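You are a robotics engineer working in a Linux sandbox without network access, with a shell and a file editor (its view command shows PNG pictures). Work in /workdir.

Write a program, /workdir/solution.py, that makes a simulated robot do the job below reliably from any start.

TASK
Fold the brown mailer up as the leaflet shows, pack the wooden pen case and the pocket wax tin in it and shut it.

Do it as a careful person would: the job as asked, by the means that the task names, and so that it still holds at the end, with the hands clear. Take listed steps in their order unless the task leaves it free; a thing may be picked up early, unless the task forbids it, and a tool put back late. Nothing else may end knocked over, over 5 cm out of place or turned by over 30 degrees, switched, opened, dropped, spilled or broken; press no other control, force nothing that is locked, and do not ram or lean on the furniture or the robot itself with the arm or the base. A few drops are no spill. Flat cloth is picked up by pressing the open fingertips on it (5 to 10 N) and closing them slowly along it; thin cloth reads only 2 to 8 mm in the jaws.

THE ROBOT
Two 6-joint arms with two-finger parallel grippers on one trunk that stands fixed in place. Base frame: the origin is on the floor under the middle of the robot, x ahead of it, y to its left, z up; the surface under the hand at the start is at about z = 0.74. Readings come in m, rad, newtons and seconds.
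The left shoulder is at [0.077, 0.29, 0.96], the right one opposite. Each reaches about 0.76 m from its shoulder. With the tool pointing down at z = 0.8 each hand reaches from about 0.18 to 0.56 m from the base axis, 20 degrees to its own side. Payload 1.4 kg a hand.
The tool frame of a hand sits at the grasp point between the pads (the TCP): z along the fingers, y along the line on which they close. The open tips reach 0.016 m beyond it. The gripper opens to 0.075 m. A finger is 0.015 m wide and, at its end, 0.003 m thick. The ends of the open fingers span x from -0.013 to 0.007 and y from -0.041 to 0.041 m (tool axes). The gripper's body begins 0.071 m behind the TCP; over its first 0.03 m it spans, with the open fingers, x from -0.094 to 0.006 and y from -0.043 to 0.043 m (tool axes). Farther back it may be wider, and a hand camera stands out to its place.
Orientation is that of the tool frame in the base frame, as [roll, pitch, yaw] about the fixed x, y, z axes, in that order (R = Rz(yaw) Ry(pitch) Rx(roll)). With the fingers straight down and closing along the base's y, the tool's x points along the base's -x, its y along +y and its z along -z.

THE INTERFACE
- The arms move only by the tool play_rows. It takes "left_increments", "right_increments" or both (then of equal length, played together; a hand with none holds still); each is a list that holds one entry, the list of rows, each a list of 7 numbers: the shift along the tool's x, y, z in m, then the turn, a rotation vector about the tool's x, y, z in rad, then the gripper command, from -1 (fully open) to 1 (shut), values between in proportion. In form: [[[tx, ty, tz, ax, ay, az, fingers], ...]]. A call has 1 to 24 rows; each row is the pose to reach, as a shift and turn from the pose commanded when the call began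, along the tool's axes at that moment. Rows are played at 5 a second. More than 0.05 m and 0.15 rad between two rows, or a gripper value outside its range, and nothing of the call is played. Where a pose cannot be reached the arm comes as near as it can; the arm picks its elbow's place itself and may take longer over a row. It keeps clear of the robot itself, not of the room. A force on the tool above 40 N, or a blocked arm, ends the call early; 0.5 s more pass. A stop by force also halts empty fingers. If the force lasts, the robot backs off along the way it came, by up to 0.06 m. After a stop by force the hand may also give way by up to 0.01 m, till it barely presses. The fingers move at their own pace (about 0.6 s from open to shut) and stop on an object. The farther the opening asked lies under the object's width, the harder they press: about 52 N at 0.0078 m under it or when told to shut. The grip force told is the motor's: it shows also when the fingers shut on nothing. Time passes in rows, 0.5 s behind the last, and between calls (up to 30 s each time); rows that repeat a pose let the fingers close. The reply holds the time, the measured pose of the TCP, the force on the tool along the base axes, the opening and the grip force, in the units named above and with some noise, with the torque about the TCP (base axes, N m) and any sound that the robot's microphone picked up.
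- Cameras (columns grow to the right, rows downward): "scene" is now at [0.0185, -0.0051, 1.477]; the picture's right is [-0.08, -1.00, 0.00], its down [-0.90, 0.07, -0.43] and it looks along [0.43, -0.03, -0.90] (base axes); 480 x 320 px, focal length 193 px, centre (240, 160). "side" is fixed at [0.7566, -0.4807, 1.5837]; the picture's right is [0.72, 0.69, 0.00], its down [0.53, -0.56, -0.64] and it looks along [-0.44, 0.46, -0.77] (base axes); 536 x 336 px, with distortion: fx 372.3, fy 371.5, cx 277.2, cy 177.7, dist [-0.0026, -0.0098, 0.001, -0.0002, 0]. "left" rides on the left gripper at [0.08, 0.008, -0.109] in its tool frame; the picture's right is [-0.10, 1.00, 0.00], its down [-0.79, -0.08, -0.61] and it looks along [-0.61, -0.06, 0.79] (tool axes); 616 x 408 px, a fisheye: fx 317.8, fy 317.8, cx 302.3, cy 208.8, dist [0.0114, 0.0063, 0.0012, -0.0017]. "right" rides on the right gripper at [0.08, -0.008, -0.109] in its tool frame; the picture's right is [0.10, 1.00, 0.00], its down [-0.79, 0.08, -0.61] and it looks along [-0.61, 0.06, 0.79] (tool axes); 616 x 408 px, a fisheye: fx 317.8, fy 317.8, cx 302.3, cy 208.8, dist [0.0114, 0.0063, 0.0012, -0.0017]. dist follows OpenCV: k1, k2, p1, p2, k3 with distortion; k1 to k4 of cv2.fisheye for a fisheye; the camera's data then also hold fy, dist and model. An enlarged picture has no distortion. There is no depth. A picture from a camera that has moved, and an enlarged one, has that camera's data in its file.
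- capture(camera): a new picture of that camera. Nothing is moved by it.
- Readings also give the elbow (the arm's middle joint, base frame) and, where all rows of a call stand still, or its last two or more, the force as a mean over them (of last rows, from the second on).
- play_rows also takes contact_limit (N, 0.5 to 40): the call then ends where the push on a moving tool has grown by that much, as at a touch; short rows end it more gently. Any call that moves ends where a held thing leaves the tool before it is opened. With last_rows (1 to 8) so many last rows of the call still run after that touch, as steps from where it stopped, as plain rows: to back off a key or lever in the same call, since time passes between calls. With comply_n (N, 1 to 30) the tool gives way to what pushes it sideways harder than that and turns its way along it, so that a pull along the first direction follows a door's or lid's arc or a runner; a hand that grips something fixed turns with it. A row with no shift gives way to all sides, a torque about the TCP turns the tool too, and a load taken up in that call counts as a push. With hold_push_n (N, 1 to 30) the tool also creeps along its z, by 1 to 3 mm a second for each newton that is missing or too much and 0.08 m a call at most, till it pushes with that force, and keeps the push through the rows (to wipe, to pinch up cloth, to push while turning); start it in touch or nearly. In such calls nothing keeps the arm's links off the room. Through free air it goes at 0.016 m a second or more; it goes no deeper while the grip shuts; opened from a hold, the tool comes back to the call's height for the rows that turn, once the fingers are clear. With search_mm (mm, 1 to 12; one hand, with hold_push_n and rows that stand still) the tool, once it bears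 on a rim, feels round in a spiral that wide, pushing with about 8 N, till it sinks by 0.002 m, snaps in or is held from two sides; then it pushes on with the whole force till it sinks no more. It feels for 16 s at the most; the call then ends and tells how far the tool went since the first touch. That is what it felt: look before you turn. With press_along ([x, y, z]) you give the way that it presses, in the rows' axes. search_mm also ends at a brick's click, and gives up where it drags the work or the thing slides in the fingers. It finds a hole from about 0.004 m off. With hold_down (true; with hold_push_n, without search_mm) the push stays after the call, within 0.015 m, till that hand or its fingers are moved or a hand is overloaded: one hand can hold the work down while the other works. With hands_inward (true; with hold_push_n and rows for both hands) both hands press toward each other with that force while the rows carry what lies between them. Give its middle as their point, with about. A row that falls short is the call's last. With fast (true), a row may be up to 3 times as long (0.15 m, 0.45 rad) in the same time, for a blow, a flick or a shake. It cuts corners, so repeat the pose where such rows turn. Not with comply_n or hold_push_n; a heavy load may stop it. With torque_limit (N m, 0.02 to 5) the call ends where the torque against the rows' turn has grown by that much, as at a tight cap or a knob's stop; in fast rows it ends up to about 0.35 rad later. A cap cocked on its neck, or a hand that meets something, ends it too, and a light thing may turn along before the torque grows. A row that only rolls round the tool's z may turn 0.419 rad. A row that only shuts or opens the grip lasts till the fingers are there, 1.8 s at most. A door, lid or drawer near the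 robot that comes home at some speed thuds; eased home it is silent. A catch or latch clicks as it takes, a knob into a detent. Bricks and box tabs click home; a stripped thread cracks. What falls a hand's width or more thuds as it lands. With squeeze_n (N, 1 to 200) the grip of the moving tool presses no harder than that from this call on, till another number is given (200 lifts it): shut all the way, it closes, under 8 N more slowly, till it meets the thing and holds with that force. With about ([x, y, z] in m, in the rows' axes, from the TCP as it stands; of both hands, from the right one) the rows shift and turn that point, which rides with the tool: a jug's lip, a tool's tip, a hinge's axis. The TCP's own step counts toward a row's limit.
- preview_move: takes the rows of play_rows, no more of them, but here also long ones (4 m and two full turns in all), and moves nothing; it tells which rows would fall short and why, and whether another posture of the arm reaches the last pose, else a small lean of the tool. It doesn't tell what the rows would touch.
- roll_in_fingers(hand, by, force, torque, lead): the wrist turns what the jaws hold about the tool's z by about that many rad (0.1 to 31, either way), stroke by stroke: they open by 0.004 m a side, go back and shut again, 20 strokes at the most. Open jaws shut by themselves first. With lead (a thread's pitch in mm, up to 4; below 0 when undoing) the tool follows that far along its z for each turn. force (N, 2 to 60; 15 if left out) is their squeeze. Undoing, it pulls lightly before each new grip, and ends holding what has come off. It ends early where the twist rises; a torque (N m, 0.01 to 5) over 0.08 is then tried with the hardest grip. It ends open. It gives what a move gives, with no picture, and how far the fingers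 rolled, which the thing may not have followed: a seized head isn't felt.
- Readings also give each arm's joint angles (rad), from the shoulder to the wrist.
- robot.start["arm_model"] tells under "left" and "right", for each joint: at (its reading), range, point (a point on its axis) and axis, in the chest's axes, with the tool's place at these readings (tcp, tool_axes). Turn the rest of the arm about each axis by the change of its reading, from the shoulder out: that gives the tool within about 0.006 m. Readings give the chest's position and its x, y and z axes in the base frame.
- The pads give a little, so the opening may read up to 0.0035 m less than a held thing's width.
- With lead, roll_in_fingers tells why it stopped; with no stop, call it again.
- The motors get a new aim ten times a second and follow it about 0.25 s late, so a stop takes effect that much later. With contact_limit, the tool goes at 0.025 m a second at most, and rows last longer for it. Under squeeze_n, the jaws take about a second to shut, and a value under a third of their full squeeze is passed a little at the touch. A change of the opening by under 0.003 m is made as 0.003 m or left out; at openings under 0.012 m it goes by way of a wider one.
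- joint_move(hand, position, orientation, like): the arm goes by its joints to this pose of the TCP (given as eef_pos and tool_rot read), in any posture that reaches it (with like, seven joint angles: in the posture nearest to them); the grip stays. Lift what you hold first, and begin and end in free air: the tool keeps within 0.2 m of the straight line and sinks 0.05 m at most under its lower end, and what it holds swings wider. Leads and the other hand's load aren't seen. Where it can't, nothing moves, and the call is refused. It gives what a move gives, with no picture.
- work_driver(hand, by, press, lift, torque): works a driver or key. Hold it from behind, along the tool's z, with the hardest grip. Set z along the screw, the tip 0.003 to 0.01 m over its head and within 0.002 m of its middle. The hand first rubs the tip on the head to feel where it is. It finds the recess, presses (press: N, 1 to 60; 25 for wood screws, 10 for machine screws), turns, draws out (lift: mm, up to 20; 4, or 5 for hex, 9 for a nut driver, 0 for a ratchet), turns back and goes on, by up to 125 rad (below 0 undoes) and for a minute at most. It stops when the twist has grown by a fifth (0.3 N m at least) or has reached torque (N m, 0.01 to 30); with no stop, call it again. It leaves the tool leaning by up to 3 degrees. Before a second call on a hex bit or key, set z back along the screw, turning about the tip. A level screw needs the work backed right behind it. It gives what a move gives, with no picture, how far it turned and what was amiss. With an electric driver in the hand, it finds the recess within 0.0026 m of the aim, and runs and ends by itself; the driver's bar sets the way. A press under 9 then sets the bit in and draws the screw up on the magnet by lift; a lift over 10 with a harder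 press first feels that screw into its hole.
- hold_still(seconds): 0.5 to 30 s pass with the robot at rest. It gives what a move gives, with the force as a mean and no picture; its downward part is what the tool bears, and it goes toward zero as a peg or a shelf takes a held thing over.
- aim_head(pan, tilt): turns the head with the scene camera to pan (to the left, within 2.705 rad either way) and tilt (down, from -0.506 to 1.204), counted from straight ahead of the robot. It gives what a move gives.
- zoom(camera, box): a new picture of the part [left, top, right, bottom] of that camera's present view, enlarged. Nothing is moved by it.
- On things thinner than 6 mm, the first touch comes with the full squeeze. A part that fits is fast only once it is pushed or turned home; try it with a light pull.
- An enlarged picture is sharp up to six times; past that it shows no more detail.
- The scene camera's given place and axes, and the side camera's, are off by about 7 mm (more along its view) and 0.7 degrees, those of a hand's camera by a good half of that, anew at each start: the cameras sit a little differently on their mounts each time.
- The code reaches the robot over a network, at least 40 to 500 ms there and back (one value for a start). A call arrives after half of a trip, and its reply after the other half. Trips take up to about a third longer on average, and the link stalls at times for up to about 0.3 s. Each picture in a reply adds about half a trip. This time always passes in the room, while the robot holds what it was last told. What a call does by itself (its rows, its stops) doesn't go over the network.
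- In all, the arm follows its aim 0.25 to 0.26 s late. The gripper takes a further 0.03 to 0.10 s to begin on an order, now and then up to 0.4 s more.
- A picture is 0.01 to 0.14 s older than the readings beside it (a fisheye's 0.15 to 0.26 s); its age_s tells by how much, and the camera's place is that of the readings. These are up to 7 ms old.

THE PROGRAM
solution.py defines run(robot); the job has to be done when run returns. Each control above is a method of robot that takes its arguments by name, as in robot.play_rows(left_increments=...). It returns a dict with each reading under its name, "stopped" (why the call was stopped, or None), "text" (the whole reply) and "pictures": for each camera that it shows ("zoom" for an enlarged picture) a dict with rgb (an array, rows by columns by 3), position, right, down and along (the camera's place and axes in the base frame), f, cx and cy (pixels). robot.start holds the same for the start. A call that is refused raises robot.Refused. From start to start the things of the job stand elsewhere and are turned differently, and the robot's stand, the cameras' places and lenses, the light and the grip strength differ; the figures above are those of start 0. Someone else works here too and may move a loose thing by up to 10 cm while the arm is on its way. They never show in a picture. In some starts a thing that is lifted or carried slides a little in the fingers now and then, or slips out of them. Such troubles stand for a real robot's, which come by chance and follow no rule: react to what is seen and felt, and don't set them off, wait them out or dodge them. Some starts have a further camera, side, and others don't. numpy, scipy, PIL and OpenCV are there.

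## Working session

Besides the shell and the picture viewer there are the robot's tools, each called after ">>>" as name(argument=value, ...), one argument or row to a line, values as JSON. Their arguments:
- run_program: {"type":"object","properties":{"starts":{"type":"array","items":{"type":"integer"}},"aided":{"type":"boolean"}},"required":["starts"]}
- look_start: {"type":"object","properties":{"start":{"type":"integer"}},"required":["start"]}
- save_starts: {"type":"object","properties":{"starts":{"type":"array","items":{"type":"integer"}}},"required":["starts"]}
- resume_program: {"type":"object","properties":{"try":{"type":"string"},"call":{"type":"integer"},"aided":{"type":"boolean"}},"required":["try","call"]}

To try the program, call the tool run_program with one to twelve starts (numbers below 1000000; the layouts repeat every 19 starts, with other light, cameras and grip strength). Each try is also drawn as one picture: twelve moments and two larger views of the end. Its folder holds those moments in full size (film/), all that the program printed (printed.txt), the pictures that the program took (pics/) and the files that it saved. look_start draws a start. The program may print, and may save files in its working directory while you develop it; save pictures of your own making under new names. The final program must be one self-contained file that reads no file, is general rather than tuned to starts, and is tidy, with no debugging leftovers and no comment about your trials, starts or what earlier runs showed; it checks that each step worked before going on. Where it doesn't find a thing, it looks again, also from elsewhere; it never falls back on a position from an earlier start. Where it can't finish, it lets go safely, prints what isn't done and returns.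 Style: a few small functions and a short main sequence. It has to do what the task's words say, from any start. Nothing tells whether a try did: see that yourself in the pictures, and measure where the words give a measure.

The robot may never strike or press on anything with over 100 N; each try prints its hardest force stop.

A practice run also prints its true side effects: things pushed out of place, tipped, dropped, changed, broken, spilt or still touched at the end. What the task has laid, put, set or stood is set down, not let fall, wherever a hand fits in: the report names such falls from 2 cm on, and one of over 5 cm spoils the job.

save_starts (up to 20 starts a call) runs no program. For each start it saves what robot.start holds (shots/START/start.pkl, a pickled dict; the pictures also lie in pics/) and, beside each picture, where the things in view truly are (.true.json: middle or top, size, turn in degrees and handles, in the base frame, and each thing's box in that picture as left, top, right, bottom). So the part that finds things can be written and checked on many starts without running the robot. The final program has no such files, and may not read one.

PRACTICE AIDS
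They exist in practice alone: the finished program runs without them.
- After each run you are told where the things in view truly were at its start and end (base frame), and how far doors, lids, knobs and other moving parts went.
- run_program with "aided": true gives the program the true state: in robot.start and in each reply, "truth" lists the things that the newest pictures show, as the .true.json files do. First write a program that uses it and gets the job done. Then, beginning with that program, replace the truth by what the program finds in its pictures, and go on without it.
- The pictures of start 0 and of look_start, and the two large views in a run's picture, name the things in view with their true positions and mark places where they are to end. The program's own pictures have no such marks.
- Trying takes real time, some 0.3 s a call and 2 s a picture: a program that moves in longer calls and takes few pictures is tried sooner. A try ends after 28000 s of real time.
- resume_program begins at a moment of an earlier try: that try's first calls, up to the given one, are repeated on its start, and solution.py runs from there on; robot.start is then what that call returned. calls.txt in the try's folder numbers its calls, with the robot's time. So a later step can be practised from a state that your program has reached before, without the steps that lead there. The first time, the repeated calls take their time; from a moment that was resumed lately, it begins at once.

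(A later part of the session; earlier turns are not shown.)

```bash
cd /workdir && sed -n 1,620p solution.py
```

```text
"""Folds the mailer in the leaflet's order, packs the pen case and the tin, and shuts the lid.

Lengths are in mm and angles in degrees (joint angles in rad). The mailer's frame lies on the table under the middle
of its floor: X runs along the box to the right, Y from the front wall toward the lid, Z up.
"""
import re
from contextlib import suppress
from functools import lru_cache

import cv2
import numpy as np
from scipy.optimize import least_squares
from scipy.spatial.transform import Rotation


# ---------------------------------------------------------------- geometry

UP = np.array([0, 0, 1.0])


def unit(v):
    return np.asarray(v, float) / np.linalg.norm(v)


def rot(axis, deg):
    axis = np.eye(3)['xyz'.index(axis)] if isinstance(axis, str) else unit(axis)
    return cv2.Rodrigues(np.radians(deg) * axis)[0]


def rotvec(R):
    return Rotation.from_matrix(R).as_rotvec()


def pose(p=(0, 0, 0), R=np.eye(3)):
    T = np.eye(4)
    T[:3, :3], T[:3, 3] = R, p
    return T


def inv(T):
    return pose(-T[:3, :3].T @ T[:3, 3], T[:3, :3].T)


def apply(T, P):
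    return np.asarray(P, float) @ T[:3, :3].T + T[:3, 3]


def about(point, axis, deg):
    R = rot(axis, deg)
    return pose(point - R @ point, R)


def nudge(x):
    return pose(x[:3], cv2.Rodrigues(np.radians(x[3:6]))[0])


def slide(x):
    return pose([x[0], x[1], 0], rot('z', x[2]))


def heading(T):
    return np.degrees(np.arctan2(T[1, 0], T[0, 0]))


def gap(A, B):
    return np.linalg.norm(B[:3, 3] - A[:3, 3]), np.degrees(np.linalg.norm(rotvec(A[:3, :3].T @ B[:3, :3])))


def between(A, B, u):
    turn = cv2.Rodrigues(u * rotvec(A[:3, :3].T @ B[:3, :3]))[0]
    return pose(A[:3, 3] + u * (B[:3, 3] - A[:3, 3]), A[:3, :3] @ turn)


def steps(A, B, mm, deg):
    """Poses from A (left out) to B that lie no farther apart than this."""
    d, a = gap(A, B)
    n = int(max(d / mm, a / deg)) + 1
    return [between(A, B, (k + 1) / n) for k in range(n)]


# ---------------------------------------------------------------- the arms
# Hand poses are those of the fingertips: the tool frame, moved forward to the fingers' end.

SIDE = {'left': 1, 'right': -1}
TIP = pose([0, 0, 16])
DOWN = np.diag([-1.0, 1.0, -1.0])
Q_LOW = np.array([-2.583, -1.535, 0.035, -1.535, 0.035, -2.059])
Q_HIGH = np.array([3.019, 2.059, 3.054, 1.535, 3.106, 2.059])
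FRICTION = np.array([7, 23, 16, 22, 22, 26]) / 1000  # how far each joint trails its command
SAG = np.array([0, 3, 4, 0, 0, 0]) / 1000
STIFFNESS = np.array([80, 80, 80, 40, 10, 10]) * 1000  # N mm per rad
LEANS = [(np.cos(a), np.sin(a), 0) for a in np.arange(8) * np.pi / 4] + [(0, 0, 1), (0, 0, -1)]


def joints(side, T):
    """Joint angles (elbow up) for the hand pose T; a pose beyond reach gives a stretched elbow."""
    R = T[:3, :3]
    w = T[:3, 3] - R @ [44, 0, 182.3] - [60, 300 * side, 960]
    swing = np.arctan2(w[1], w[0])
    back = rot('z', -np.degrees(swing))
    z = back @ R[:, 2]
    pitch, yaw = (np.arctan2(-z[2], z[0]) + np.pi / 2) % (2 * np.pi) - np.pi / 2, np.arcsin(np.clip(z[1], -1, 1))
    r, h = np.hypot(w[0], w[1]) - 20 - 74 * np.cos(pitch), w[2] + 74 * np.sin(pitch)
    a, b = 264, np.hypot(245, 60)
    d = np.clip(np.hypot(r, h), a - b + 0.01, a + b - 0.01)
    upper = np.arctan2(h, r) + np.arccos((a * a + d * d - b * b) / (2 * a * d))
    fore = upper - np.pi + np.arccos((a * a + b * b - d * d) / (2 * a * b)) - np.arctan2(60, 245)
    y = (back.T @ rot('y', np.degrees(pitch)) @ rot('z', np.degrees(yaw))).T @ R[:, 1]
    return np.array([-side * swing, np.pi / 2 - upper, upper - fore, pitch + fore, np.pi / 2 + side * yaw,
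                     -side * np.arctan2(y[2], y[1])])


def margin(side, T):
    """How far (rad) the pose stays from the joint limits and from the stretched elbow."""
    q = joints(side, T)
    short = gap(forward(side, q)[0], T)[0] if q[2] < 0.3 else 0
    return min((q - Q_LOW).min(), (Q_HIGH - q).min(), q[2] - 0.55 - short / 100)


def reachable(side, T):
    """The pose T, leaned about the fingertips just so far that the arm reaches it with some room."""
    for _ in range(30):
        if margin(side, T) > 0.1:
            break
        T = max((T @ nudge([0, 0, 0, *turn]) for turn in LEANS), key=lambda T: margin(side, T))
    return T


def forward(side, q):
    """Hand pose and its 6 x 6 Jacobian at these joint angles."""
    points = np.array([[60, 0, 0], [80, 0, 0], [80, 0, 264], [325, 0, 324], [399, 0, 324], [434, 0, 324]])
    axes = np.array([[0, 0, -side], [0, 1, 0], [0, 1, 0], [0, 1, 0], [0, 0, side], [-side, 0, 0]])
    T, lines = pose([0, 300 * side, 960]), []
    for p, a, turn in zip(points, axes, np.degrees(q) - [0, 0, 90, 0, 90, 0]):
        lines.append((apply(T, p), T[:3, :3] @ a))
        T = T @ about(p, a, turn)
    T = T @ pose([581.3, 0, 280], rot('y', 90))
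    return T, np.array([[*np.cross(a, T[:3, 3] - p), *a] for p, a in lines]).T


# ---------------------------------------------------------------- pictures

class View:
    """One picture with its camera: T is the camera's pose (x right, y down, z along)."""

    def __init__(self, pic):
        self.rgb = np.asarray(pic['rgb'], np.float32)
        axes = Rotation.from_matrix(np.array([pic['right'], pic['down'], pic['along']]).T).as_matrix()
        self.T = pose(np.array(pic['position']) * 1000, axes)
        self.f = np.array([pic['f'], pic.get('fy', pic['f'])])
        self.c = np.array([pic['cx'], pic['cy']]) - 0.5
        self.k = np.array(pic['dist']) if pic.get('model') == 'fisheye' else None

    def pixels(self, P, T=None):
        q = apply(inv(self.T if T is None else T), P)
        if self.k is None:
            return self.c + self.f * q[..., :2] / np.maximum(q[..., 2:], 1)
        r = np.linalg.norm(q[..., :2], axis=-1, keepdims=True) + 1e-9
        a = np.arctan2(r, q[..., 2:])
        return self.c + self.f * q[..., :2] / r * a * np.polyval([*self.k[::-1], 1], a * a)

    def inside(self, uv, rim=2):
        h, w = self.rgb.shape[:2]
        return (uv[..., 0] > rim) & (uv[..., 0] < w - 1 - rim) & (uv[..., 1] > rim) & (uv[..., 1] < h - 1 - rim)

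    def sample(self, uv):
        uv = uv.astype(np.float32)
        return cv2.remap(self.rgb, uv[..., 0], uv[..., 1], cv2.INTER_LINEAR, borderMode=cv2.BORDER_REPLICATE)


# ---------------------------------------------------------------- the mailer

TABLE = 740
# Right half of the flat blank's outline.
HALF = np.array([(0, -108.5), (5, -110), (9, -114), (10.5, -119), (98.5, -119), (98.5, -117.3), (126.5, -115.4),
                 (151.6, -101), (151.5, -64), (148.5, -60.5), (151, -59), (163, -59), (163, -55), (228.6, -52),
                 (228.6, 52), (163, 55), (163, 59), (151, 59), (148.5, 60.5), (151.5, 64), (151.5, 101), (126.5, 115.3),
                 (98.5, 117.3), (98.5, 120), (91, 120), (91, 122), (97, 123), (108, 128), (119.8, 138.2),
                 (130.7, 153.2), (142, 169.3), (142, 207), (91, 224.6), (91, 232), (85.3, 232), (85.3, 267),
                 (83.8, 274.5), (79.5, 281), (73, 285.5), (65.3, 287), (0, 287)])
OUTLINE = np.r_[HALF, HALF[-2:0:-1] * [-1, 1]]


def both_halves(half):
    return half + [(-x, y) for x, y in half[::-1]]


def make_panels():
    """Each panel's parent, a point on its crease, the crease's axis and its convex outline in the flat blank."""
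    ear = [(97.3, 60.5), (148.5, 60.5), (151.5, 64), (151.5, 101), (126.5, 115.3), (97.3, 117.3)]
    panels = {'floor': (None, 0, 0, both_halves([(100.7, -57.5), (100.7, 57.5)])),
              'front': ('floor', (0, -57.5), (-1, 0), both_halves([(98.5, -119), (98.5, -57.5)])),
              'back': ('floor', (0, 57.5), (1, 0), both_halves([(98.5, 57.5), (98.5, 119)])),
              'lid': ('back', (0, 118.6), (1, 0), both_halves([(91, 118.6), (91, 231)])),
              'tuck': ('lid', (0, 230), (1, 0), both_halves([(85.3, 230), (85.3, 267), (83.8, 274.5), (79.5, 281),
                                                             (73, 285.5), (65.3, 287)]))}
    for end, u in (('left', -1), ('right', 1)):
        for name, parent, shape in (
                ('front ear', 'front', [(x, -y) for x, y in ear]), ('back ear', 'back', ear),
                ('outer', 'floor', [(100.7, -59), (162.5, -59), (162.5, 59), (100.7, 59)]),
                ('top', end + ' outer', [(161.8, -55), (168.8, -55), (168.8, 55), (161.8, 55)]),
                ('inner', end + ' top', [(168.8, -55), (228.6, -52), (228.6, 52), (168.8, 55)]),
                ('wing', 'lid', [(89.5, 122), (97, 123), (108, 128), (119.8, 138.2), (142, 169.3), (142, 207),
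                                 (89.5, 225)])):
            panels[f'{end} {name}'] = parent, (u * shape[0][0], 0), (0, -u), [(u * x, y) for x, y in shape]
    return panels


PANELS = make_panels()


@lru_cache(4096)
def hinge(name, angle):
    return about(np.array([*PANELS[name][1], 1.5]), [*PANELS[name][2], 0], angle)


def folded(name, angles):
    """Where the creases' angles put this panel: from the flat blank's coordinates to the mailer's frame."""
    parent = PANELS[name][0]
    return folded(parent, angles) @ hinge(name, angles.get(name, 0)) if parent else np.eye(4)


# ---------------------------------------------------------------- finding the flat blank

def along_outline(poly, step=4):
    """Points along a closed polygon and its outward normals there."""
    P, N = [], []
    for a, b in zip(poly, np.roll(poly, -1, 0)):
        length = np.linalg.norm(b - a)
        for u in np.arange(3, length - 2, step) if length > 7 else []:
            P.append([*(a + u * (b - a) / length), 2.8])
            N.append([(b - a)[1] / length, (a - b)[0] / length, 0])
    return np.array(P), np.array(N)


RIM, RIM_OUT = along_outline(OUTLINE)


def rim_edges(view, T, reach):
    """Where brown card meets grey table near each point of the outline, seen from the camera pose T."""
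    uv = view.pixels(RIM, T)
    t = view.pixels(RIM + np.cross(RIM_OUT, [0, 0, 1]), T) - uv
    t /= np.linalg.norm(t, axis=1, keepdims=True) + 1e-9
    n = t[:, ::-1] * [1, -1]
    n *= np.sign(((view.pixels(RIM + RIM_OUT, T) - uv) * n).sum(1))[:, None]
    s = np.arange(-reach - 4, reach + 8.1, 0.5)
    c = sum(view.sample(uv[:, None] + s[None, :, None] * n[:, None] + k * t[:, None]) for k in (-1, 0, 1)) / 3
    warm = c[..., 0] - c[..., 2]
    drop = (warm[:, 6:-18] - warm[:, 10:-14]) * (c[:, 24:, 2] > 1.15 * c[:, :-24, 2])
    k, i = np.clip(drop.argmax(1), 1, drop.shape[1] - 2), np.arange(len(uv))
    a, b, c = drop[i, k - 1], drop[i, k], drop[i, k + 1]
    shift = s[8:-16][k] + 0.5 * np.clip((a - c) / (2 * (a - 2 * b + c) - 1e-6), -1, 1)
    return uv + shift[:, None] * n, n, view.inside(uv, 4) & (b > 8)


def fit_rim(view, T, reaches, free=nudge, size=6):
    """Camera pose in the flat blank's frame, its information matrix and the number of edge points that agree."""
    for reach in reaches:
        e, n, ok = rim_edges(view, T, reach)
        if ok.sum() < 20:
            return T, np.eye(size), 0
        step = (lambda x: T @ free(x)) if size == 6 else (lambda x: free(x) @ T)
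        r = least_squares(lambda x: ((view.pixels(RIM[ok], step(x)) - e[ok]) * n[ok]).sum(1), np.zeros(size),
                          loss='cauchy', f_scale=max(reach / 6, 0.5), x_scale='jac', max_nfev=25)
        T = step(r.x)
    return T, r.jac.T @ r.jac, int((abs(r.fun) < 1).sum())


def top_view(view, z, cell, x=(50, 850), y=(-650, 650)):
    """The picture laid on a level plane (rows along x, columns along y), the grid, and which cells it shows."""
    X, Y = np.meshgrid(np.arange(*x, cell), np.arange(*y, cell), indexing='ij')
    P = np.stack([X, Y, np.full(X.shape, z)], -1)
    uv, eye = view.pixels(P), view.T[:3, 3]
    clear = eye[0] + (X - eye[0]) * (eye[2] - 890) / (eye[2] - z) > 165
    return view.sample(uv), P, view.inside(uv) & (clear | (eye[2] < 1300))


def table_tint(rgb, P, seen):
    """Log colour ratios (red to blue, green to blue) of the grey table."""
    c = np.log(rgb[seen & (abs(P[..., 0] - 420) < 200) & (abs(P[..., 1]) < 420)] + 4)
    c = c[c[:, 2] > np.percentile(c[:, 2], 45)]
    return np.median(c[:, :2] - c[:, 2:], 0)


def find_blank(view):
    """Pose of the flat blank in a head picture and how well its shape matches (0 to 1)."""
    cell = 5
    rgb, P, seen = top_view(view, TABLE + 3, cell)
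    c = np.log(rgb + 4)
    brown = np.clip((c[..., 0] - c[..., 2] - table_tint(rgb, P, seen)[0] - 0.27) / 0.12, -1, 1) * seen
    brown = cv2.copyMakeBorder(brown.astype(np.float32), 64, 64, 64, 64, cv2.BORDER_CONSTANT)
    best = (-1,)
    for deg in range(0, 360, 3):
        shape = np.zeros((129, 129), np.uint8)
        outline = OUTLINE @ rot('z', deg)[:2, :2].T / cell + 64
        cv2.fillPoly(shape, [np.round(outline[:, ::-1] * 8).astype(np.int32)], 1, shift=3)
        ring = cv2.dilate(shape, np.ones((11, 11), np.uint8)) - shape
        score = cv2.matchTemplate(brown, (shape / shape.sum() - ring / ring.sum()).astype(np.float32) / 2, cv2.TM_CCORR)
        i = np.unravel_index(score.argmax(), score.shape)
        best = max(best, (score[i], deg, i))
    M = pose([*P[best[2]][:2], TABLE], rot('z', best[1]))
    T = fit_rim(view, inv(M) @ view.T, (8, 4, 3), slide, 3)[0]
    return view.T @ inv(T), float(best[0])


# ---------------------------------------------------------------- moving the arms

class Trouble(Exception):
    """A step did not go as it should."""


class Unfinished(Exception):
    """A step still fails after several attempts."""


class Arm:
    """One arm: where it is meant to be (aim), and the command that gets a soft arm with friction there."""

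    def __init__(self, name, reply):
        self.name, self.side, self.u = name, SIDE[name], -SIDE[name]
        self.zero, self.mount, self.width = np.zeros(6), np.eye(4), 75
        self.view = self.eye = None
        self.note(reply)
        self.restart()

    def restart(self):
        self.lead, self.trim = np.zeros((2, 6))
        self.force, self.point = np.zeros((2, 3))
        self.sent, self.aim, self.q = self.read @ inv(TIP), self.now(), self.joints_now()

    def note(self, reply):
        R = Rotation.from_euler('xyz', reply[self.name + '_tool_rot']).as_matrix()
        self.read = pose(np.array(reply[self.name + '_eef_pos']) * 1000, R) @ TIP
        self.opening, self.squeeze = reply[self.name + '_width'] * 1000, reply[self.name + '_grip_force']
        self.felt = reply[self.name + '_wrist_force']

    def joints_now(self):
        return joints(self.side, self.read) + self.zero

    def now(self):
        return forward(self.side, self.joints_now())[0]

    def command(self, T, force=None, width=None):
        """The row (pose, width) that takes the hand to T, pushing with its force and leaning into each joint's
        friction."""
        self.force = self.force if force is None else force
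        self.width = self.width if width is None else width
        T = reachable(self.side, T)
        q = joints(self.side, T)
        q += forward(self.side, q)[1].T @ np.r_[self.force, np.cross(T[:3, :3] @ self.point, self.force)] / STIFFNESS
        lead = np.clip(self.lead + (q - self.q) / 0.002, -1, 1)
        self.trim *= np.clip(1 - abs(lead - self.lead) / 2, 0, 1) * np.exp(-abs(q - self.q) / 0.5)
        self.aim, self.q, self.lead = T, q, lead
        q = np.clip(q - self.zero + lead * FRICTION - SAG + self.trim, Q_LOW + 0.01, Q_HIGH - 0.01)
        return forward(self.side, q)[0] @ inv(TIP), self.width

    def line(self, *goals, pace=35):
        """Poses from the present aim through the goals, a row apart, slowing down at the end."""
        legs = [steps(A, B, pace, min(pace / 2.2, 7.5)) for A, B in zip([self.aim, *goals], goals)]
        *path, A, B = sum(legs, [self.aim])
        return [*path, A][1:] + [between(A, B, u) for u in ((0.55, 0.85, 1) if gap(A, B)[0] > 14 else (1,))]

    def rows_for(self, A, B):
        """How many rows a step between two commands takes: no joint races, and the hand sinks slowly near the table."""
        swing = abs(joints(self.side, A @ TIP) - joints(self.side, B @ TIP)).max() / 0.15
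        fall = (A - B)[2, 3] / max((B[2, 3] - TABLE - 16) / 3.5, 9)
        return max(len(steps(A, B, 49, 8.5)), int(max(swing, fall)) + 1)

    def increments(self, rows):
        """These rows as the robot takes them: steps from the last command sent."""
        moves = [(inv(self.sent) @ T, 1 - width / 37.5) for T, width in rows]
        self.sent = rows[-1][0]
        return [np.r_[T[:3, 3] / 1000, rotvec(T[:3, :3]), grip].tolist() for T, grip in moves]

    def miss(self):
        """How far the worse fingertip is from its aim."""
        tips = [[0, 20, 0], [0, -20, 0], [0, 0, -30]]
        return np.linalg.norm(apply(self.now(), tips) - apply(self.aim, tips), axis=1).max()

    def correct(self):
        """Adds to the command of each joint that stuck short of its aim, and turns back each one that went past it."""
        error = joints(self.side, self.aim) - self.joints_now()
        off = abs(error) > [0.002, 0.002, 0.002, 0.003, 0.004, 0.008]
        short = off & (error * self.lead > 0)
        self.trim = np.where(short, self.trim + error, np.where(off, 0, self.trim)).clip(-0.09, 0.09)
        self.lead = np.where(off, np.sign(error), self.lead)


class Rig:
    """The robot, with what is known of the mailer: its pose (box) and the angles of its creases."""

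    def __init__(self, robot):
        self.robot = robot
        self.left, self.right = self.arms = [Arm(name, robot.start) for name in SIDE]
        self.box, self.angles, self.items = np.eye(4), dict.fromkeys(PANELS, 0.0), {}
        self.head, self.seen, self.clicks = np.eye(4), dict(self.angles), 0
        self.goal = self.holder = self.free = self.scene = self.backdrop = None
        self.loose, self.pried, self.latched = set(), set(), set()

    def call(self, control, **arguments):
        reply = getattr(self.robot, control)(**arguments)
        for arm in self.arms:
            if arm.name + '_eef_pos' in reply:
                arm.note(reply)
        self.clicks += str(reply.get('heard')).count('click')
        return reply

    def other(self, arm):
        return self.left if arm is self.right else self.right

    def play(self, paths, **options):
        """Plays one path for each arm, together. A path's entries are poses, or (pose, force, width)."""
        n = max(map(len, paths.values()))
        rows = [[arm.command(*e) if isinstance(e, tuple) else arm.command(e) for e in (path + path[-1:] * n)[:n]]
                for arm, path in paths.items()]
        self.send(list(paths), list(zip(*rows)), options)

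    def send(self, arms, goals, options):
        """Sends goals, each a (pose, width) for every arm, in rows and calls of a size that the robot takes."""
        rows = [[(arm.sent, arm.width) for arm in arms]]
        for goal in goals:
            pairs = [(A, B, width) for (A, _), (B, width) in zip(rows[-1], goal)]
            n = max(arm.rows_for(A, B) for arm, (A, B, _) in zip(arms, pairs))
            rows += [[(between(A, B, (k + 1) / n), width) for A, B, width in pairs] for k in range(n)]
        for i in range(1, len(rows), 24):
            increments = {arm.name + '_increments': [arm.increments(part)]
                          for arm, part in zip(arms, zip(*rows[i:i + 24]))}
            reply = self.call('play_rows', **increments, **options)
            if 'left the tool' in str(reply['stopped']):
                return self.go_on(arms, rows[i + int(re.search(r'row (\d+)', reply['stopped'])[1]) - 1:], options)
            self.check(arms, reply, len(rows) - 1)

    def go_on(self, arms, goals, options):
        """Takes up a move again that ended because the jaws came off the card, which resets both arms' commands."""
        idle = [(arm, arm.sent) for arm in self.arms if arm not in arms]
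        for arm in self.arms:
            arm.sent = arm.read @ inv(TIP)
        for arm, T in idle:
            self.send([arm], [[(T, arm.width)]], {})
        self.send(arms, goals, options)

    def check(self, arms, reply, count):
        """Raises Trouble where a move was stopped or fell well short. A hand that is merely turned aside as its jaws
        open keeps that orientation as its command."""
        short = np.array(re.findall(r'short by ([\d.]+) m and ([\d.]+) rad', reply['text']), float).reshape(-1, 2)
        if count == len(short) == len(arms) == 1 and short[0, 0] == 0 and not reply['stopped']:
            arms[0].sent = pose(arms[0].sent[:3, 3], arms[0].read[:3, :3])
        elif reply['stopped'] or (short > [0.014, 0.09]).any():
            for arm in self.arms if reply['stopped'] else arms:
                arm.restart()
            raise Trouble(reply['stopped'] or 'a pose was out of reach')

    def jump(self, arm, T):
        """Goes to T by the joints, after which the robot's command is known exactly."""
        goal = arm.command(T, np.zeros(3))[0]
        self.call('joint_move', hand=arm.name, position=(goal[:3, 3] / 1000).tolist(),
                  orientation=Rotation.from_matrix(goal[:3, :3]).as_euler('xyz').tolist())
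        arm.sent = goal

    def go(self, arm, *goals, pace=35, width=None, **options):
        arm.width = arm.width if width is None else width
        self.play({arm: arm.line(*goals, pace=pace)}, **options)

    def settle(self, arm, within=1.5, tries=3):
        for _ in range(tries):
            if arm.miss() > within:
                arm.correct()
                self.play({arm: [arm.aim] * 2})

    def grip(self, arm, width, force=200):
        self.go(arm, arm.aim, width=width, squeeze_n=force)

    def press(self, arm, newtons, point=(0, 0, 0)):
        arm.force, arm.point = np.array([0, 0, -newtons], float), np.array(point, float)
        self.play({arm: [arm.aim] * 2})

    def at(self, p, R, tip=(0, 0, 0)):
        """The hand pose with this point of the hand at p; p and R are in the mailer's frame."""
        return self.box @ pose(p, R) @ pose(-np.array(tip))


# ---------------------------------------------------------------- learning where the hands truly are

OPEN_TIPS = np.array([[5.5, -39.2, -0.5], [5.5, 39.2, -0.5]])


def tip_pixel(grey, guess):
    """The end of the dark finger that stands up into the picture near this pixel."""
    u0, v0 = np.round(guess).astype(int) - 24
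    crop = cv2.GaussianBlur(grey[v0:v0 + 60, u0:u0 + 48], (0, 0), 0.6)
    crop = cv2.resize(crop, None, fx=4, fy=4, interpolation=cv2.INTER_CUBIC)
    dark = crop < (np.percentile(crop[-40:], 10) + np.median(crop[:100])) / 2
    labels = cv2.connectedComponents(np.uint8(dark))[1]
    ys, xs = np.nonzero(labels == np.bincount(labels[-20:].ravel(), minlength=2)[1:].argmax() + 1)
    if len(ys) < 50:
        return guess
    top = np.sort(ys)[12]
    return np.array([u0 + (xs[ys < top + 20].mean() + 0.5) / 4 - 0.5, v0 + (top + 0.5) / 4 - 0.5])


def survey_poses(side, centre):
    x, y = np.clip(centre[0], 330, 400), side * np.clip(side * centre[1], -40, 120)
    for dx, dy, z, yaw, roll, pitch in [
            (0, 50, 900, 0, 0, 0), (0, 140, 840, -90, 0, 0), (0, 40, 830, -90, -40, 0), (30, 20, 830, -30, -15, -25),
            (-20, 80, 830, 0, -45, 0), (-10, 100, 840, 45, 0, 0), (-20, 120, 840, -45, 20, 0),
            (-30, 20, 830, -60, 0, 15)]:
        R = rot('y', pitch) @ rot('x', side * roll) @ rot('z', side * yaw) @ DOWN
        yield pose([x + dx, y + side * dy, z], R) @ TIP


def survey(rig, arm):
    """Pictures of the flat blank from several postures: what the joints read and where the camera truly was."""
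    shots, tips, drift = [], [], np.eye(4)
    for T in survey_poses(arm.side, rig.box[:3, 3]):
        if margin(arm.side, T) < 0.08:
            continue
        rig.go(arm, T, T, pace=42)
        view = View(rig.call('capture', camera=arm.name)['pictures'][arm.name])
        camera, information, count = fit_rim(view, inv(rig.box) @ drift @ view.T, (40, 25, 12, 6, 3, 3))
        tips.append([tip_pixel(view.rgb.mean(2), p) for p in view.pixels(apply(arm.read, OPEN_TIPS))])
        if count > 70:
            drift = rig.box @ camera @ inv(view.T)
            shots.append((joints(arm.side, arm.read), camera, np.linalg.inv(information)))
    arm.view, arm.eye = view, inv(arm.read) @ view.T
    park(rig, arm)
    return shots, np.median(tips, 0)


def calibrate(rig, surveys):
    """Finds the joints' zero errors, the cameras' mounts and the blank's pose that explain both surveys."""
    def residuals(x):
        box, out = rig.box @ slide(x[:3]), []
        for arm, (shots, tips), p in zip(rig.arms, surveys, x[3:].reshape(2, 12)):
            mount = arm.eye @ nudge(p[6:])
            for q, camera, spread in shots:
                E = inv(box @ camera) @ forward(arm.side, q + np.radians(p[:6]))[0] @ mount
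                root = np.linalg.cholesky(spread + np.diag([1] * 3 + [0.3] * 3) ** 2)
                out += list(np.linalg.solve(root, np.r_[E[:3, 3], np.degrees(rotvec(E[:3, :3]))]))
            out += list((arm.view.pixels(OPEN_TIPS, mount) - tips).ravel() / 0.5)
            out += list(p / np.repeat([1.5, 4, 0.8], [6, 3, 3]))
        return np.array(out)

    x = least_squares(residuals, np.zeros(27), loss='soft_l1', f_scale=2).x
    rig.box = rig.box @ slide(x[:3])
    for arm, p in zip(rig.arms, x[3:].reshape(2, 12)):
        arm.zero, arm.mount = np.radians(p[:6]), nudge(p[6:])
        arm.q = arm.q + arm.zero
        arm.aim = forward(arm.side, arm.q)[0]


# ---------------------------------------------------------------- moves that all steps use

def held(rig, arm, inward=0, ahead=0, spin=0):
    """A hand's orientation in the mailer's frame, squared to the mailer. With all three zero its fingers point down
    and close from side to side, and its camera faces the robot. Spin turns the camera outward; then the fingers tilt
    away from the robot and toward the other hand."""
    square = rot('z', -90 * round(heading(rig.box) / 90))
    return square @ rot('x', -arm.side * inward) @ rot('y', -ahead) @ rot('z', -arm.side * spin) @ DOWN


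def raised(T, mm):
    return pose([0, 0, mm]) @ T


def drawn_back(T, mm):
    return T @ pose([0, 0, -mm])


def lowest(R, y=0):
    """The corner of the fingertip that meets the table first."""
    return np.array([np.interp(R[2, 0], [-0.1, 0.1], [6, -4]), y, 0])


def pad(R, width, way):
    """The tip of the pad of that finger which lies this way from the other."""
    return np.array([1, width / 2 * np.sign(R[:, 1] @ way), 0])


def parked(arm):
    return pose([265, 420 * arm.side, 940], rot('z', -68 * arm.side) @ DOWN)


def park(rig, *arms):
    paths = {arm: arm.line(parked(arm), pace=42) for arm in arms or rig.arms if gap(arm.aim, parked(arm))[0] > 1}
    if paths:
        rig.play(paths)


def let_up(rig, *arms, height=25):
    for arm in arms:
        arm.force = np.zeros(3)
    rig.play({arm: arm.line(raised(arm.aim, 3), raised(arm.aim, 15), pace=12)
              + steps(raised(arm.aim, 15), raised(arm.aim, height), 25, 1) for arm in arms})


def rest(rig):
    with suppress(Trouble):
        park(rig)
    for arm in rig.arms:
        rig.jump(arm, parked(arm))


def withdraw(rig, arm, mm):
    """Lets go of whatever a hand holds and takes it back and up, clear of the work; tells whether it got there."""
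    with suppress(Trouble):
        rig.press(arm, 0)
    with suppress(Trouble):
        rig.grip(arm, 75 * (arm.opening > 1))
    with suppress(Trouble):
        back = drawn_back(arm.aim, mm)
        rig.go(arm, back, raised(back, max(TABLE + 150 - back[2, 3], 1)), pace=20)
        return True


def recover(rig):
    """Takes both hands out of a step that went wrong; the one that holds the mailer down goes last."""
    busy = [arm for arm in sorted(rig.arms, key=lambda arm: arm is rig.holder) if gap(arm.aim, parked(arm))[0] > 30]
    for mm in (70, 40, 1):
        busy = [arm for arm in busy if not withdraw(rig, arm, mm)]
```

>>> run_program(
  starts=[57,58],
  aided=false,
)

```text
start 57: the program ran to its end; ended at 410 s after 248 calls; force stops 0; side effects: none; picture: runs/098_start57/film.png
truly, at the start (base frame, m): brown mailer middle [0.368, -0.059, 0.741], turned 118.0 degrees; wooden pen case middle [0.342, -0.305, 0.749], turned 48.0 degrees; brown mailer inside top [0.365, -0.061, 0.743], turned 118.0 degrees; pocket wax tin middle [0.373, 0.333, 0.749], turned -54.0 degrees; brown mailer back wall middle [0.291, -0.101, 0.741], turned to -0.0 degrees (shut 90.0, open 0.0); brown mailer left back ear middle [0.351, -0.208, 0.741], turned to 0.0 degrees (shut 90.0, open 0.0); brown mailer lid middle [0.215, -0.142, 0.741], turned to -0.0 degrees (shut 90.0, open 0.0); brown mailer left lid wing middle [0.268, -0.241, 0.741], turned to 0.0 degrees (shut 90.0, open 0.0); brown mailer left outer wall middle [0.431, -0.174, 0.741], turned to -0.0 degrees (shut 90.0, open 0.0); brown mailer left wall top middle [0.447, -0.204, 0.741], turned to 0.0 degrees (shut 90.0, open 0.0); brown mailer tuck flap middle [0.142, -0.181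, 0.741], turned to -0.0 degrees (shut 90.0, open 0.0); brown mailer right back ear middle [0.233, 0.008, 0.741], turned to 0.0 degrees (shut 90.0, open 0.0); brown mailer right lid wing middle [0.161, -0.044, 0.741], turned to 0.0 degrees (shut 90.0, open 0.0); brown mailer left inner wall middle [0.463, -0.233, 0.741], turned to 0.0 degrees (shut 90.0, open 0.0); brown mailer front wall middle [0.445, -0.017, 0.741], turned to 0.0 degrees (shut 90.0, open 0.0); brown mailer left front ear middle [0.503, -0.125, 0.741], turned to -0.0 degrees (shut 90.0, open 0.0)
truly, at the end (base frame, m): brown mailer middle [0.367, 0.066, 0.742], turned 177.0 degrees; wooden pen case middle [0.427, -0.441, 0.749], turned 0.0 degrees; brown mailer inside top [0.367, 0.062, 0.743], turned 177.0 degrees; pocket wax tin middle [0.435, 0.438, 0.749], turned -173.0 degrees; brown mailer tuck flap middle [0.355, -0.191, 0.742], turned to -0.0 degrees (shut 90.0, open 0.0); brown mailer right front ear middle [0.249, 0.158, 0.742], turned to 0.0 degrees (shut 90.0, open 0.0); brown mailer front wall middle [0.371, 0.153, 0.742], turned to -0.0 degrees (shut 90.0, open 0.0); brown mailer right lid wing middle [0.247, -0.104, 0.742], turned to 0.0 degrees (shut 90.0, open 0.0); brown mailer lid middle [0.359, -0.109, 0.742], turned to 0.0 degrees (shut 90.0, open 0.0); brown mailer left front ear middle [0.494, 0.146, 0.742], turned to 0.0 degrees (shut 90.0, open 0.0); brown mailer right outer wall middle [0.236, 0.072, 0.742], turned to 0.0 degrees (shut 90.0, open 0.0); brown mailer right wall top middle [0.202, 0.074, 0.742], turned to 0.0 degrees (shut 90.0, open 0.0); brown mailer right inner wall middle [0.169, 0.075, 0.742], turned to -0.0 degrees (shut 90.0, open 0.0); brown mailer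 left lid wing middle [0.47, -0.115, 0.742], turned to 0.0 degrees (shut 90.0, open 0.0)
truly, parts that move: brown mailer back wall turns from 90 (shut) to 0 (open) degrees: -0 at the start, -0 to -0 on the way, 0 at the end; brown mailer left back ear turns from 90 (shut) to 0 (open) degrees: 0 at the start, 0 to 0 on the way, 0 at the end; brown mailer lid turns from 90 (shut) to 0 (open) degrees: -0 at the start, -0 to -0 on the way, 0 at the end; brown mailer left lid wing turns from 90 (shut) to 0 (open) degrees: 0 at the start, 0 to 0 on the way, 0 at the end; brown mailer left outer wall turns from 90 (shut) to 0 (open) degrees: -0 at the start, -0 to -0 on the way, 0 at the end; brown mailer left wall top turns from 90 (shut) to 0 (open) degrees: 0 at the start, 0 to 0 on the way, -0 at the end; brown mailer tuck flap turns from 90 (shut) to 0 (open) degrees: -0 at the start, -0 to 0.1 on the way, -0 at the end; brown mailer right back ear turns from 90 (shut) to 0 (open) degrees: 0 at the start, 0 to 0 on the way, 0 at the end
Gave up at: moving the mailer into reach. Not done: turning the blank, the long walls, the ears and side walls, packing, the lid.

start 58: the program ran to its end; ended at 1407 s after 695 calls; force stops 0; side effects: none; picture: runs/098_start58/film.png
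truly, at the start (base frame, m): brown mailer middle [0.46, -0.001, 0.741], turned -90.0 degrees; wooden pen case middle [0.541, -0.45, 0.749], turned -139.0 degrees; brown mailer inside top [0.464, -0.001, 0.743], turned -90.0 degrees; pocket wax tin middle [0.59, 0.239, 0.749], turned 50.0 degrees; brown mailer left inner wall middle [0.46, 0.197, 0.741], turned to 0.0 degrees (shut 90.0, open 0.0); brown mailer left wall top middle [0.46, 0.164, 0.741], turned to 0.0 degrees (shut 90.0, open 0.0); brown mailer left front ear middle [0.373, 0.121, 0.741], turned to -0.0 degrees (shut 90.0, open 0.0); brown mailer right inner wall middle [0.46, -0.2, 0.741], turned to 0.0 degrees (shut 90.0, open 0.0)
truly, at the end (base frame, m): brown mailer middle [0.384, 0.007, 0.741], turned -95.0 degrees; wooden pen case middle [0.417, 0.005, 0.752], turned -94.0 degrees; brown mailer inside top [0.387, 0.007, 0.743], turned -95.0 degrees; pocket wax tin middle [0.37, 0.012, 0.752], turned -44.0 degrees; brown mailer right wall top middle [0.375, -0.09, 0.803], turned to 88.5 degrees (shut 90.0, open 0.0); brown mailer left wall top middle [0.392, 0.105, 0.803], turned to 87.8 degrees (shut 90.0, open 0.0); brown mailer left front ear middle [0.36, 0.107, 0.771], turned to 89.5 degrees (shut 90.0, open 0.0); brown mailer right outer wall middle [0.375, -0.093, 0.772], turned to 89.5 degrees (shut 90.0, open 0.0); brown mailer left outer wall middle [0.392, 0.108, 0.772], turned to 89.5 degrees (shut 90.0, open 0.0); brown mailer right inner wall middle [0.376, -0.086, 0.773], turned to 90.9 degrees (shut 90.0, open 0.0); brown mailer left inner wall middle [0.391, 0.101, 0.773], turned to 91.5 degrees (shut 90.0, open 0.0); brown mailer right lid wing middle [0.377, -0.08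, 0.778], turned to 95.9 degrees (shut 90.0, open 0.0); brown mailer right back ear middle [0.407, -0.093, 0.77], turned to 89.5 degrees (shut 90.0, open 0.0); brown mailer left lid wing middle [0.392, 0.092, 0.778], turned to 100.5 degrees (shut 90.0, open 0.0); brown mailer left back ear middle [0.423, 0.102, 0.77], turned to 89.5 degrees (shut 90.0, open 0.0)
truly, parts that move: brown mailer left inner wall turns from 90 (shut) to 0 (open) degrees: 0 at the start, 0 to 109.5 on the way, 91.5 at the end; brown mailer left wall top turns from 90 (shut) to 0 (open) degrees: 0 at the start, 0 to 98.3 on the way, 87.8 at the end; brown mailer left front ear turns from 90 (shut) to 0 (open) degrees: -0 at the start, -33.5 to 150.6 on the way, 89.5 at the end; brown mailer right inner wall turns from 90 (shut) to 0 (open) degrees: 0 at the start, -0.1 to 109.6 on the way, 90.9 at the end; brown mailer right front ear turns from 90 (shut) to 0 (open) degrees: -0 at the start, -33.5 to 153.1 on the way, 89.5 at the end; brown mailer right wall top turns from 90 (shut) to 0 (open) degrees: 0 at the start, -0.3 to 99 on the way, 88.5 at the end; brown mailer right outer wall turns from 90 (shut) to 0 (open) degrees: -0 at the start, -2 to 90.4 on the way, 89.5 at the end; brown mailer left outer wall turns from 90 (shut) to 0 (open) degrees: -0 at the start, -0 to 90.4 on the way, 89.5 at the end
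Broke off packing the pen case: the pen case is no longer where it was
```

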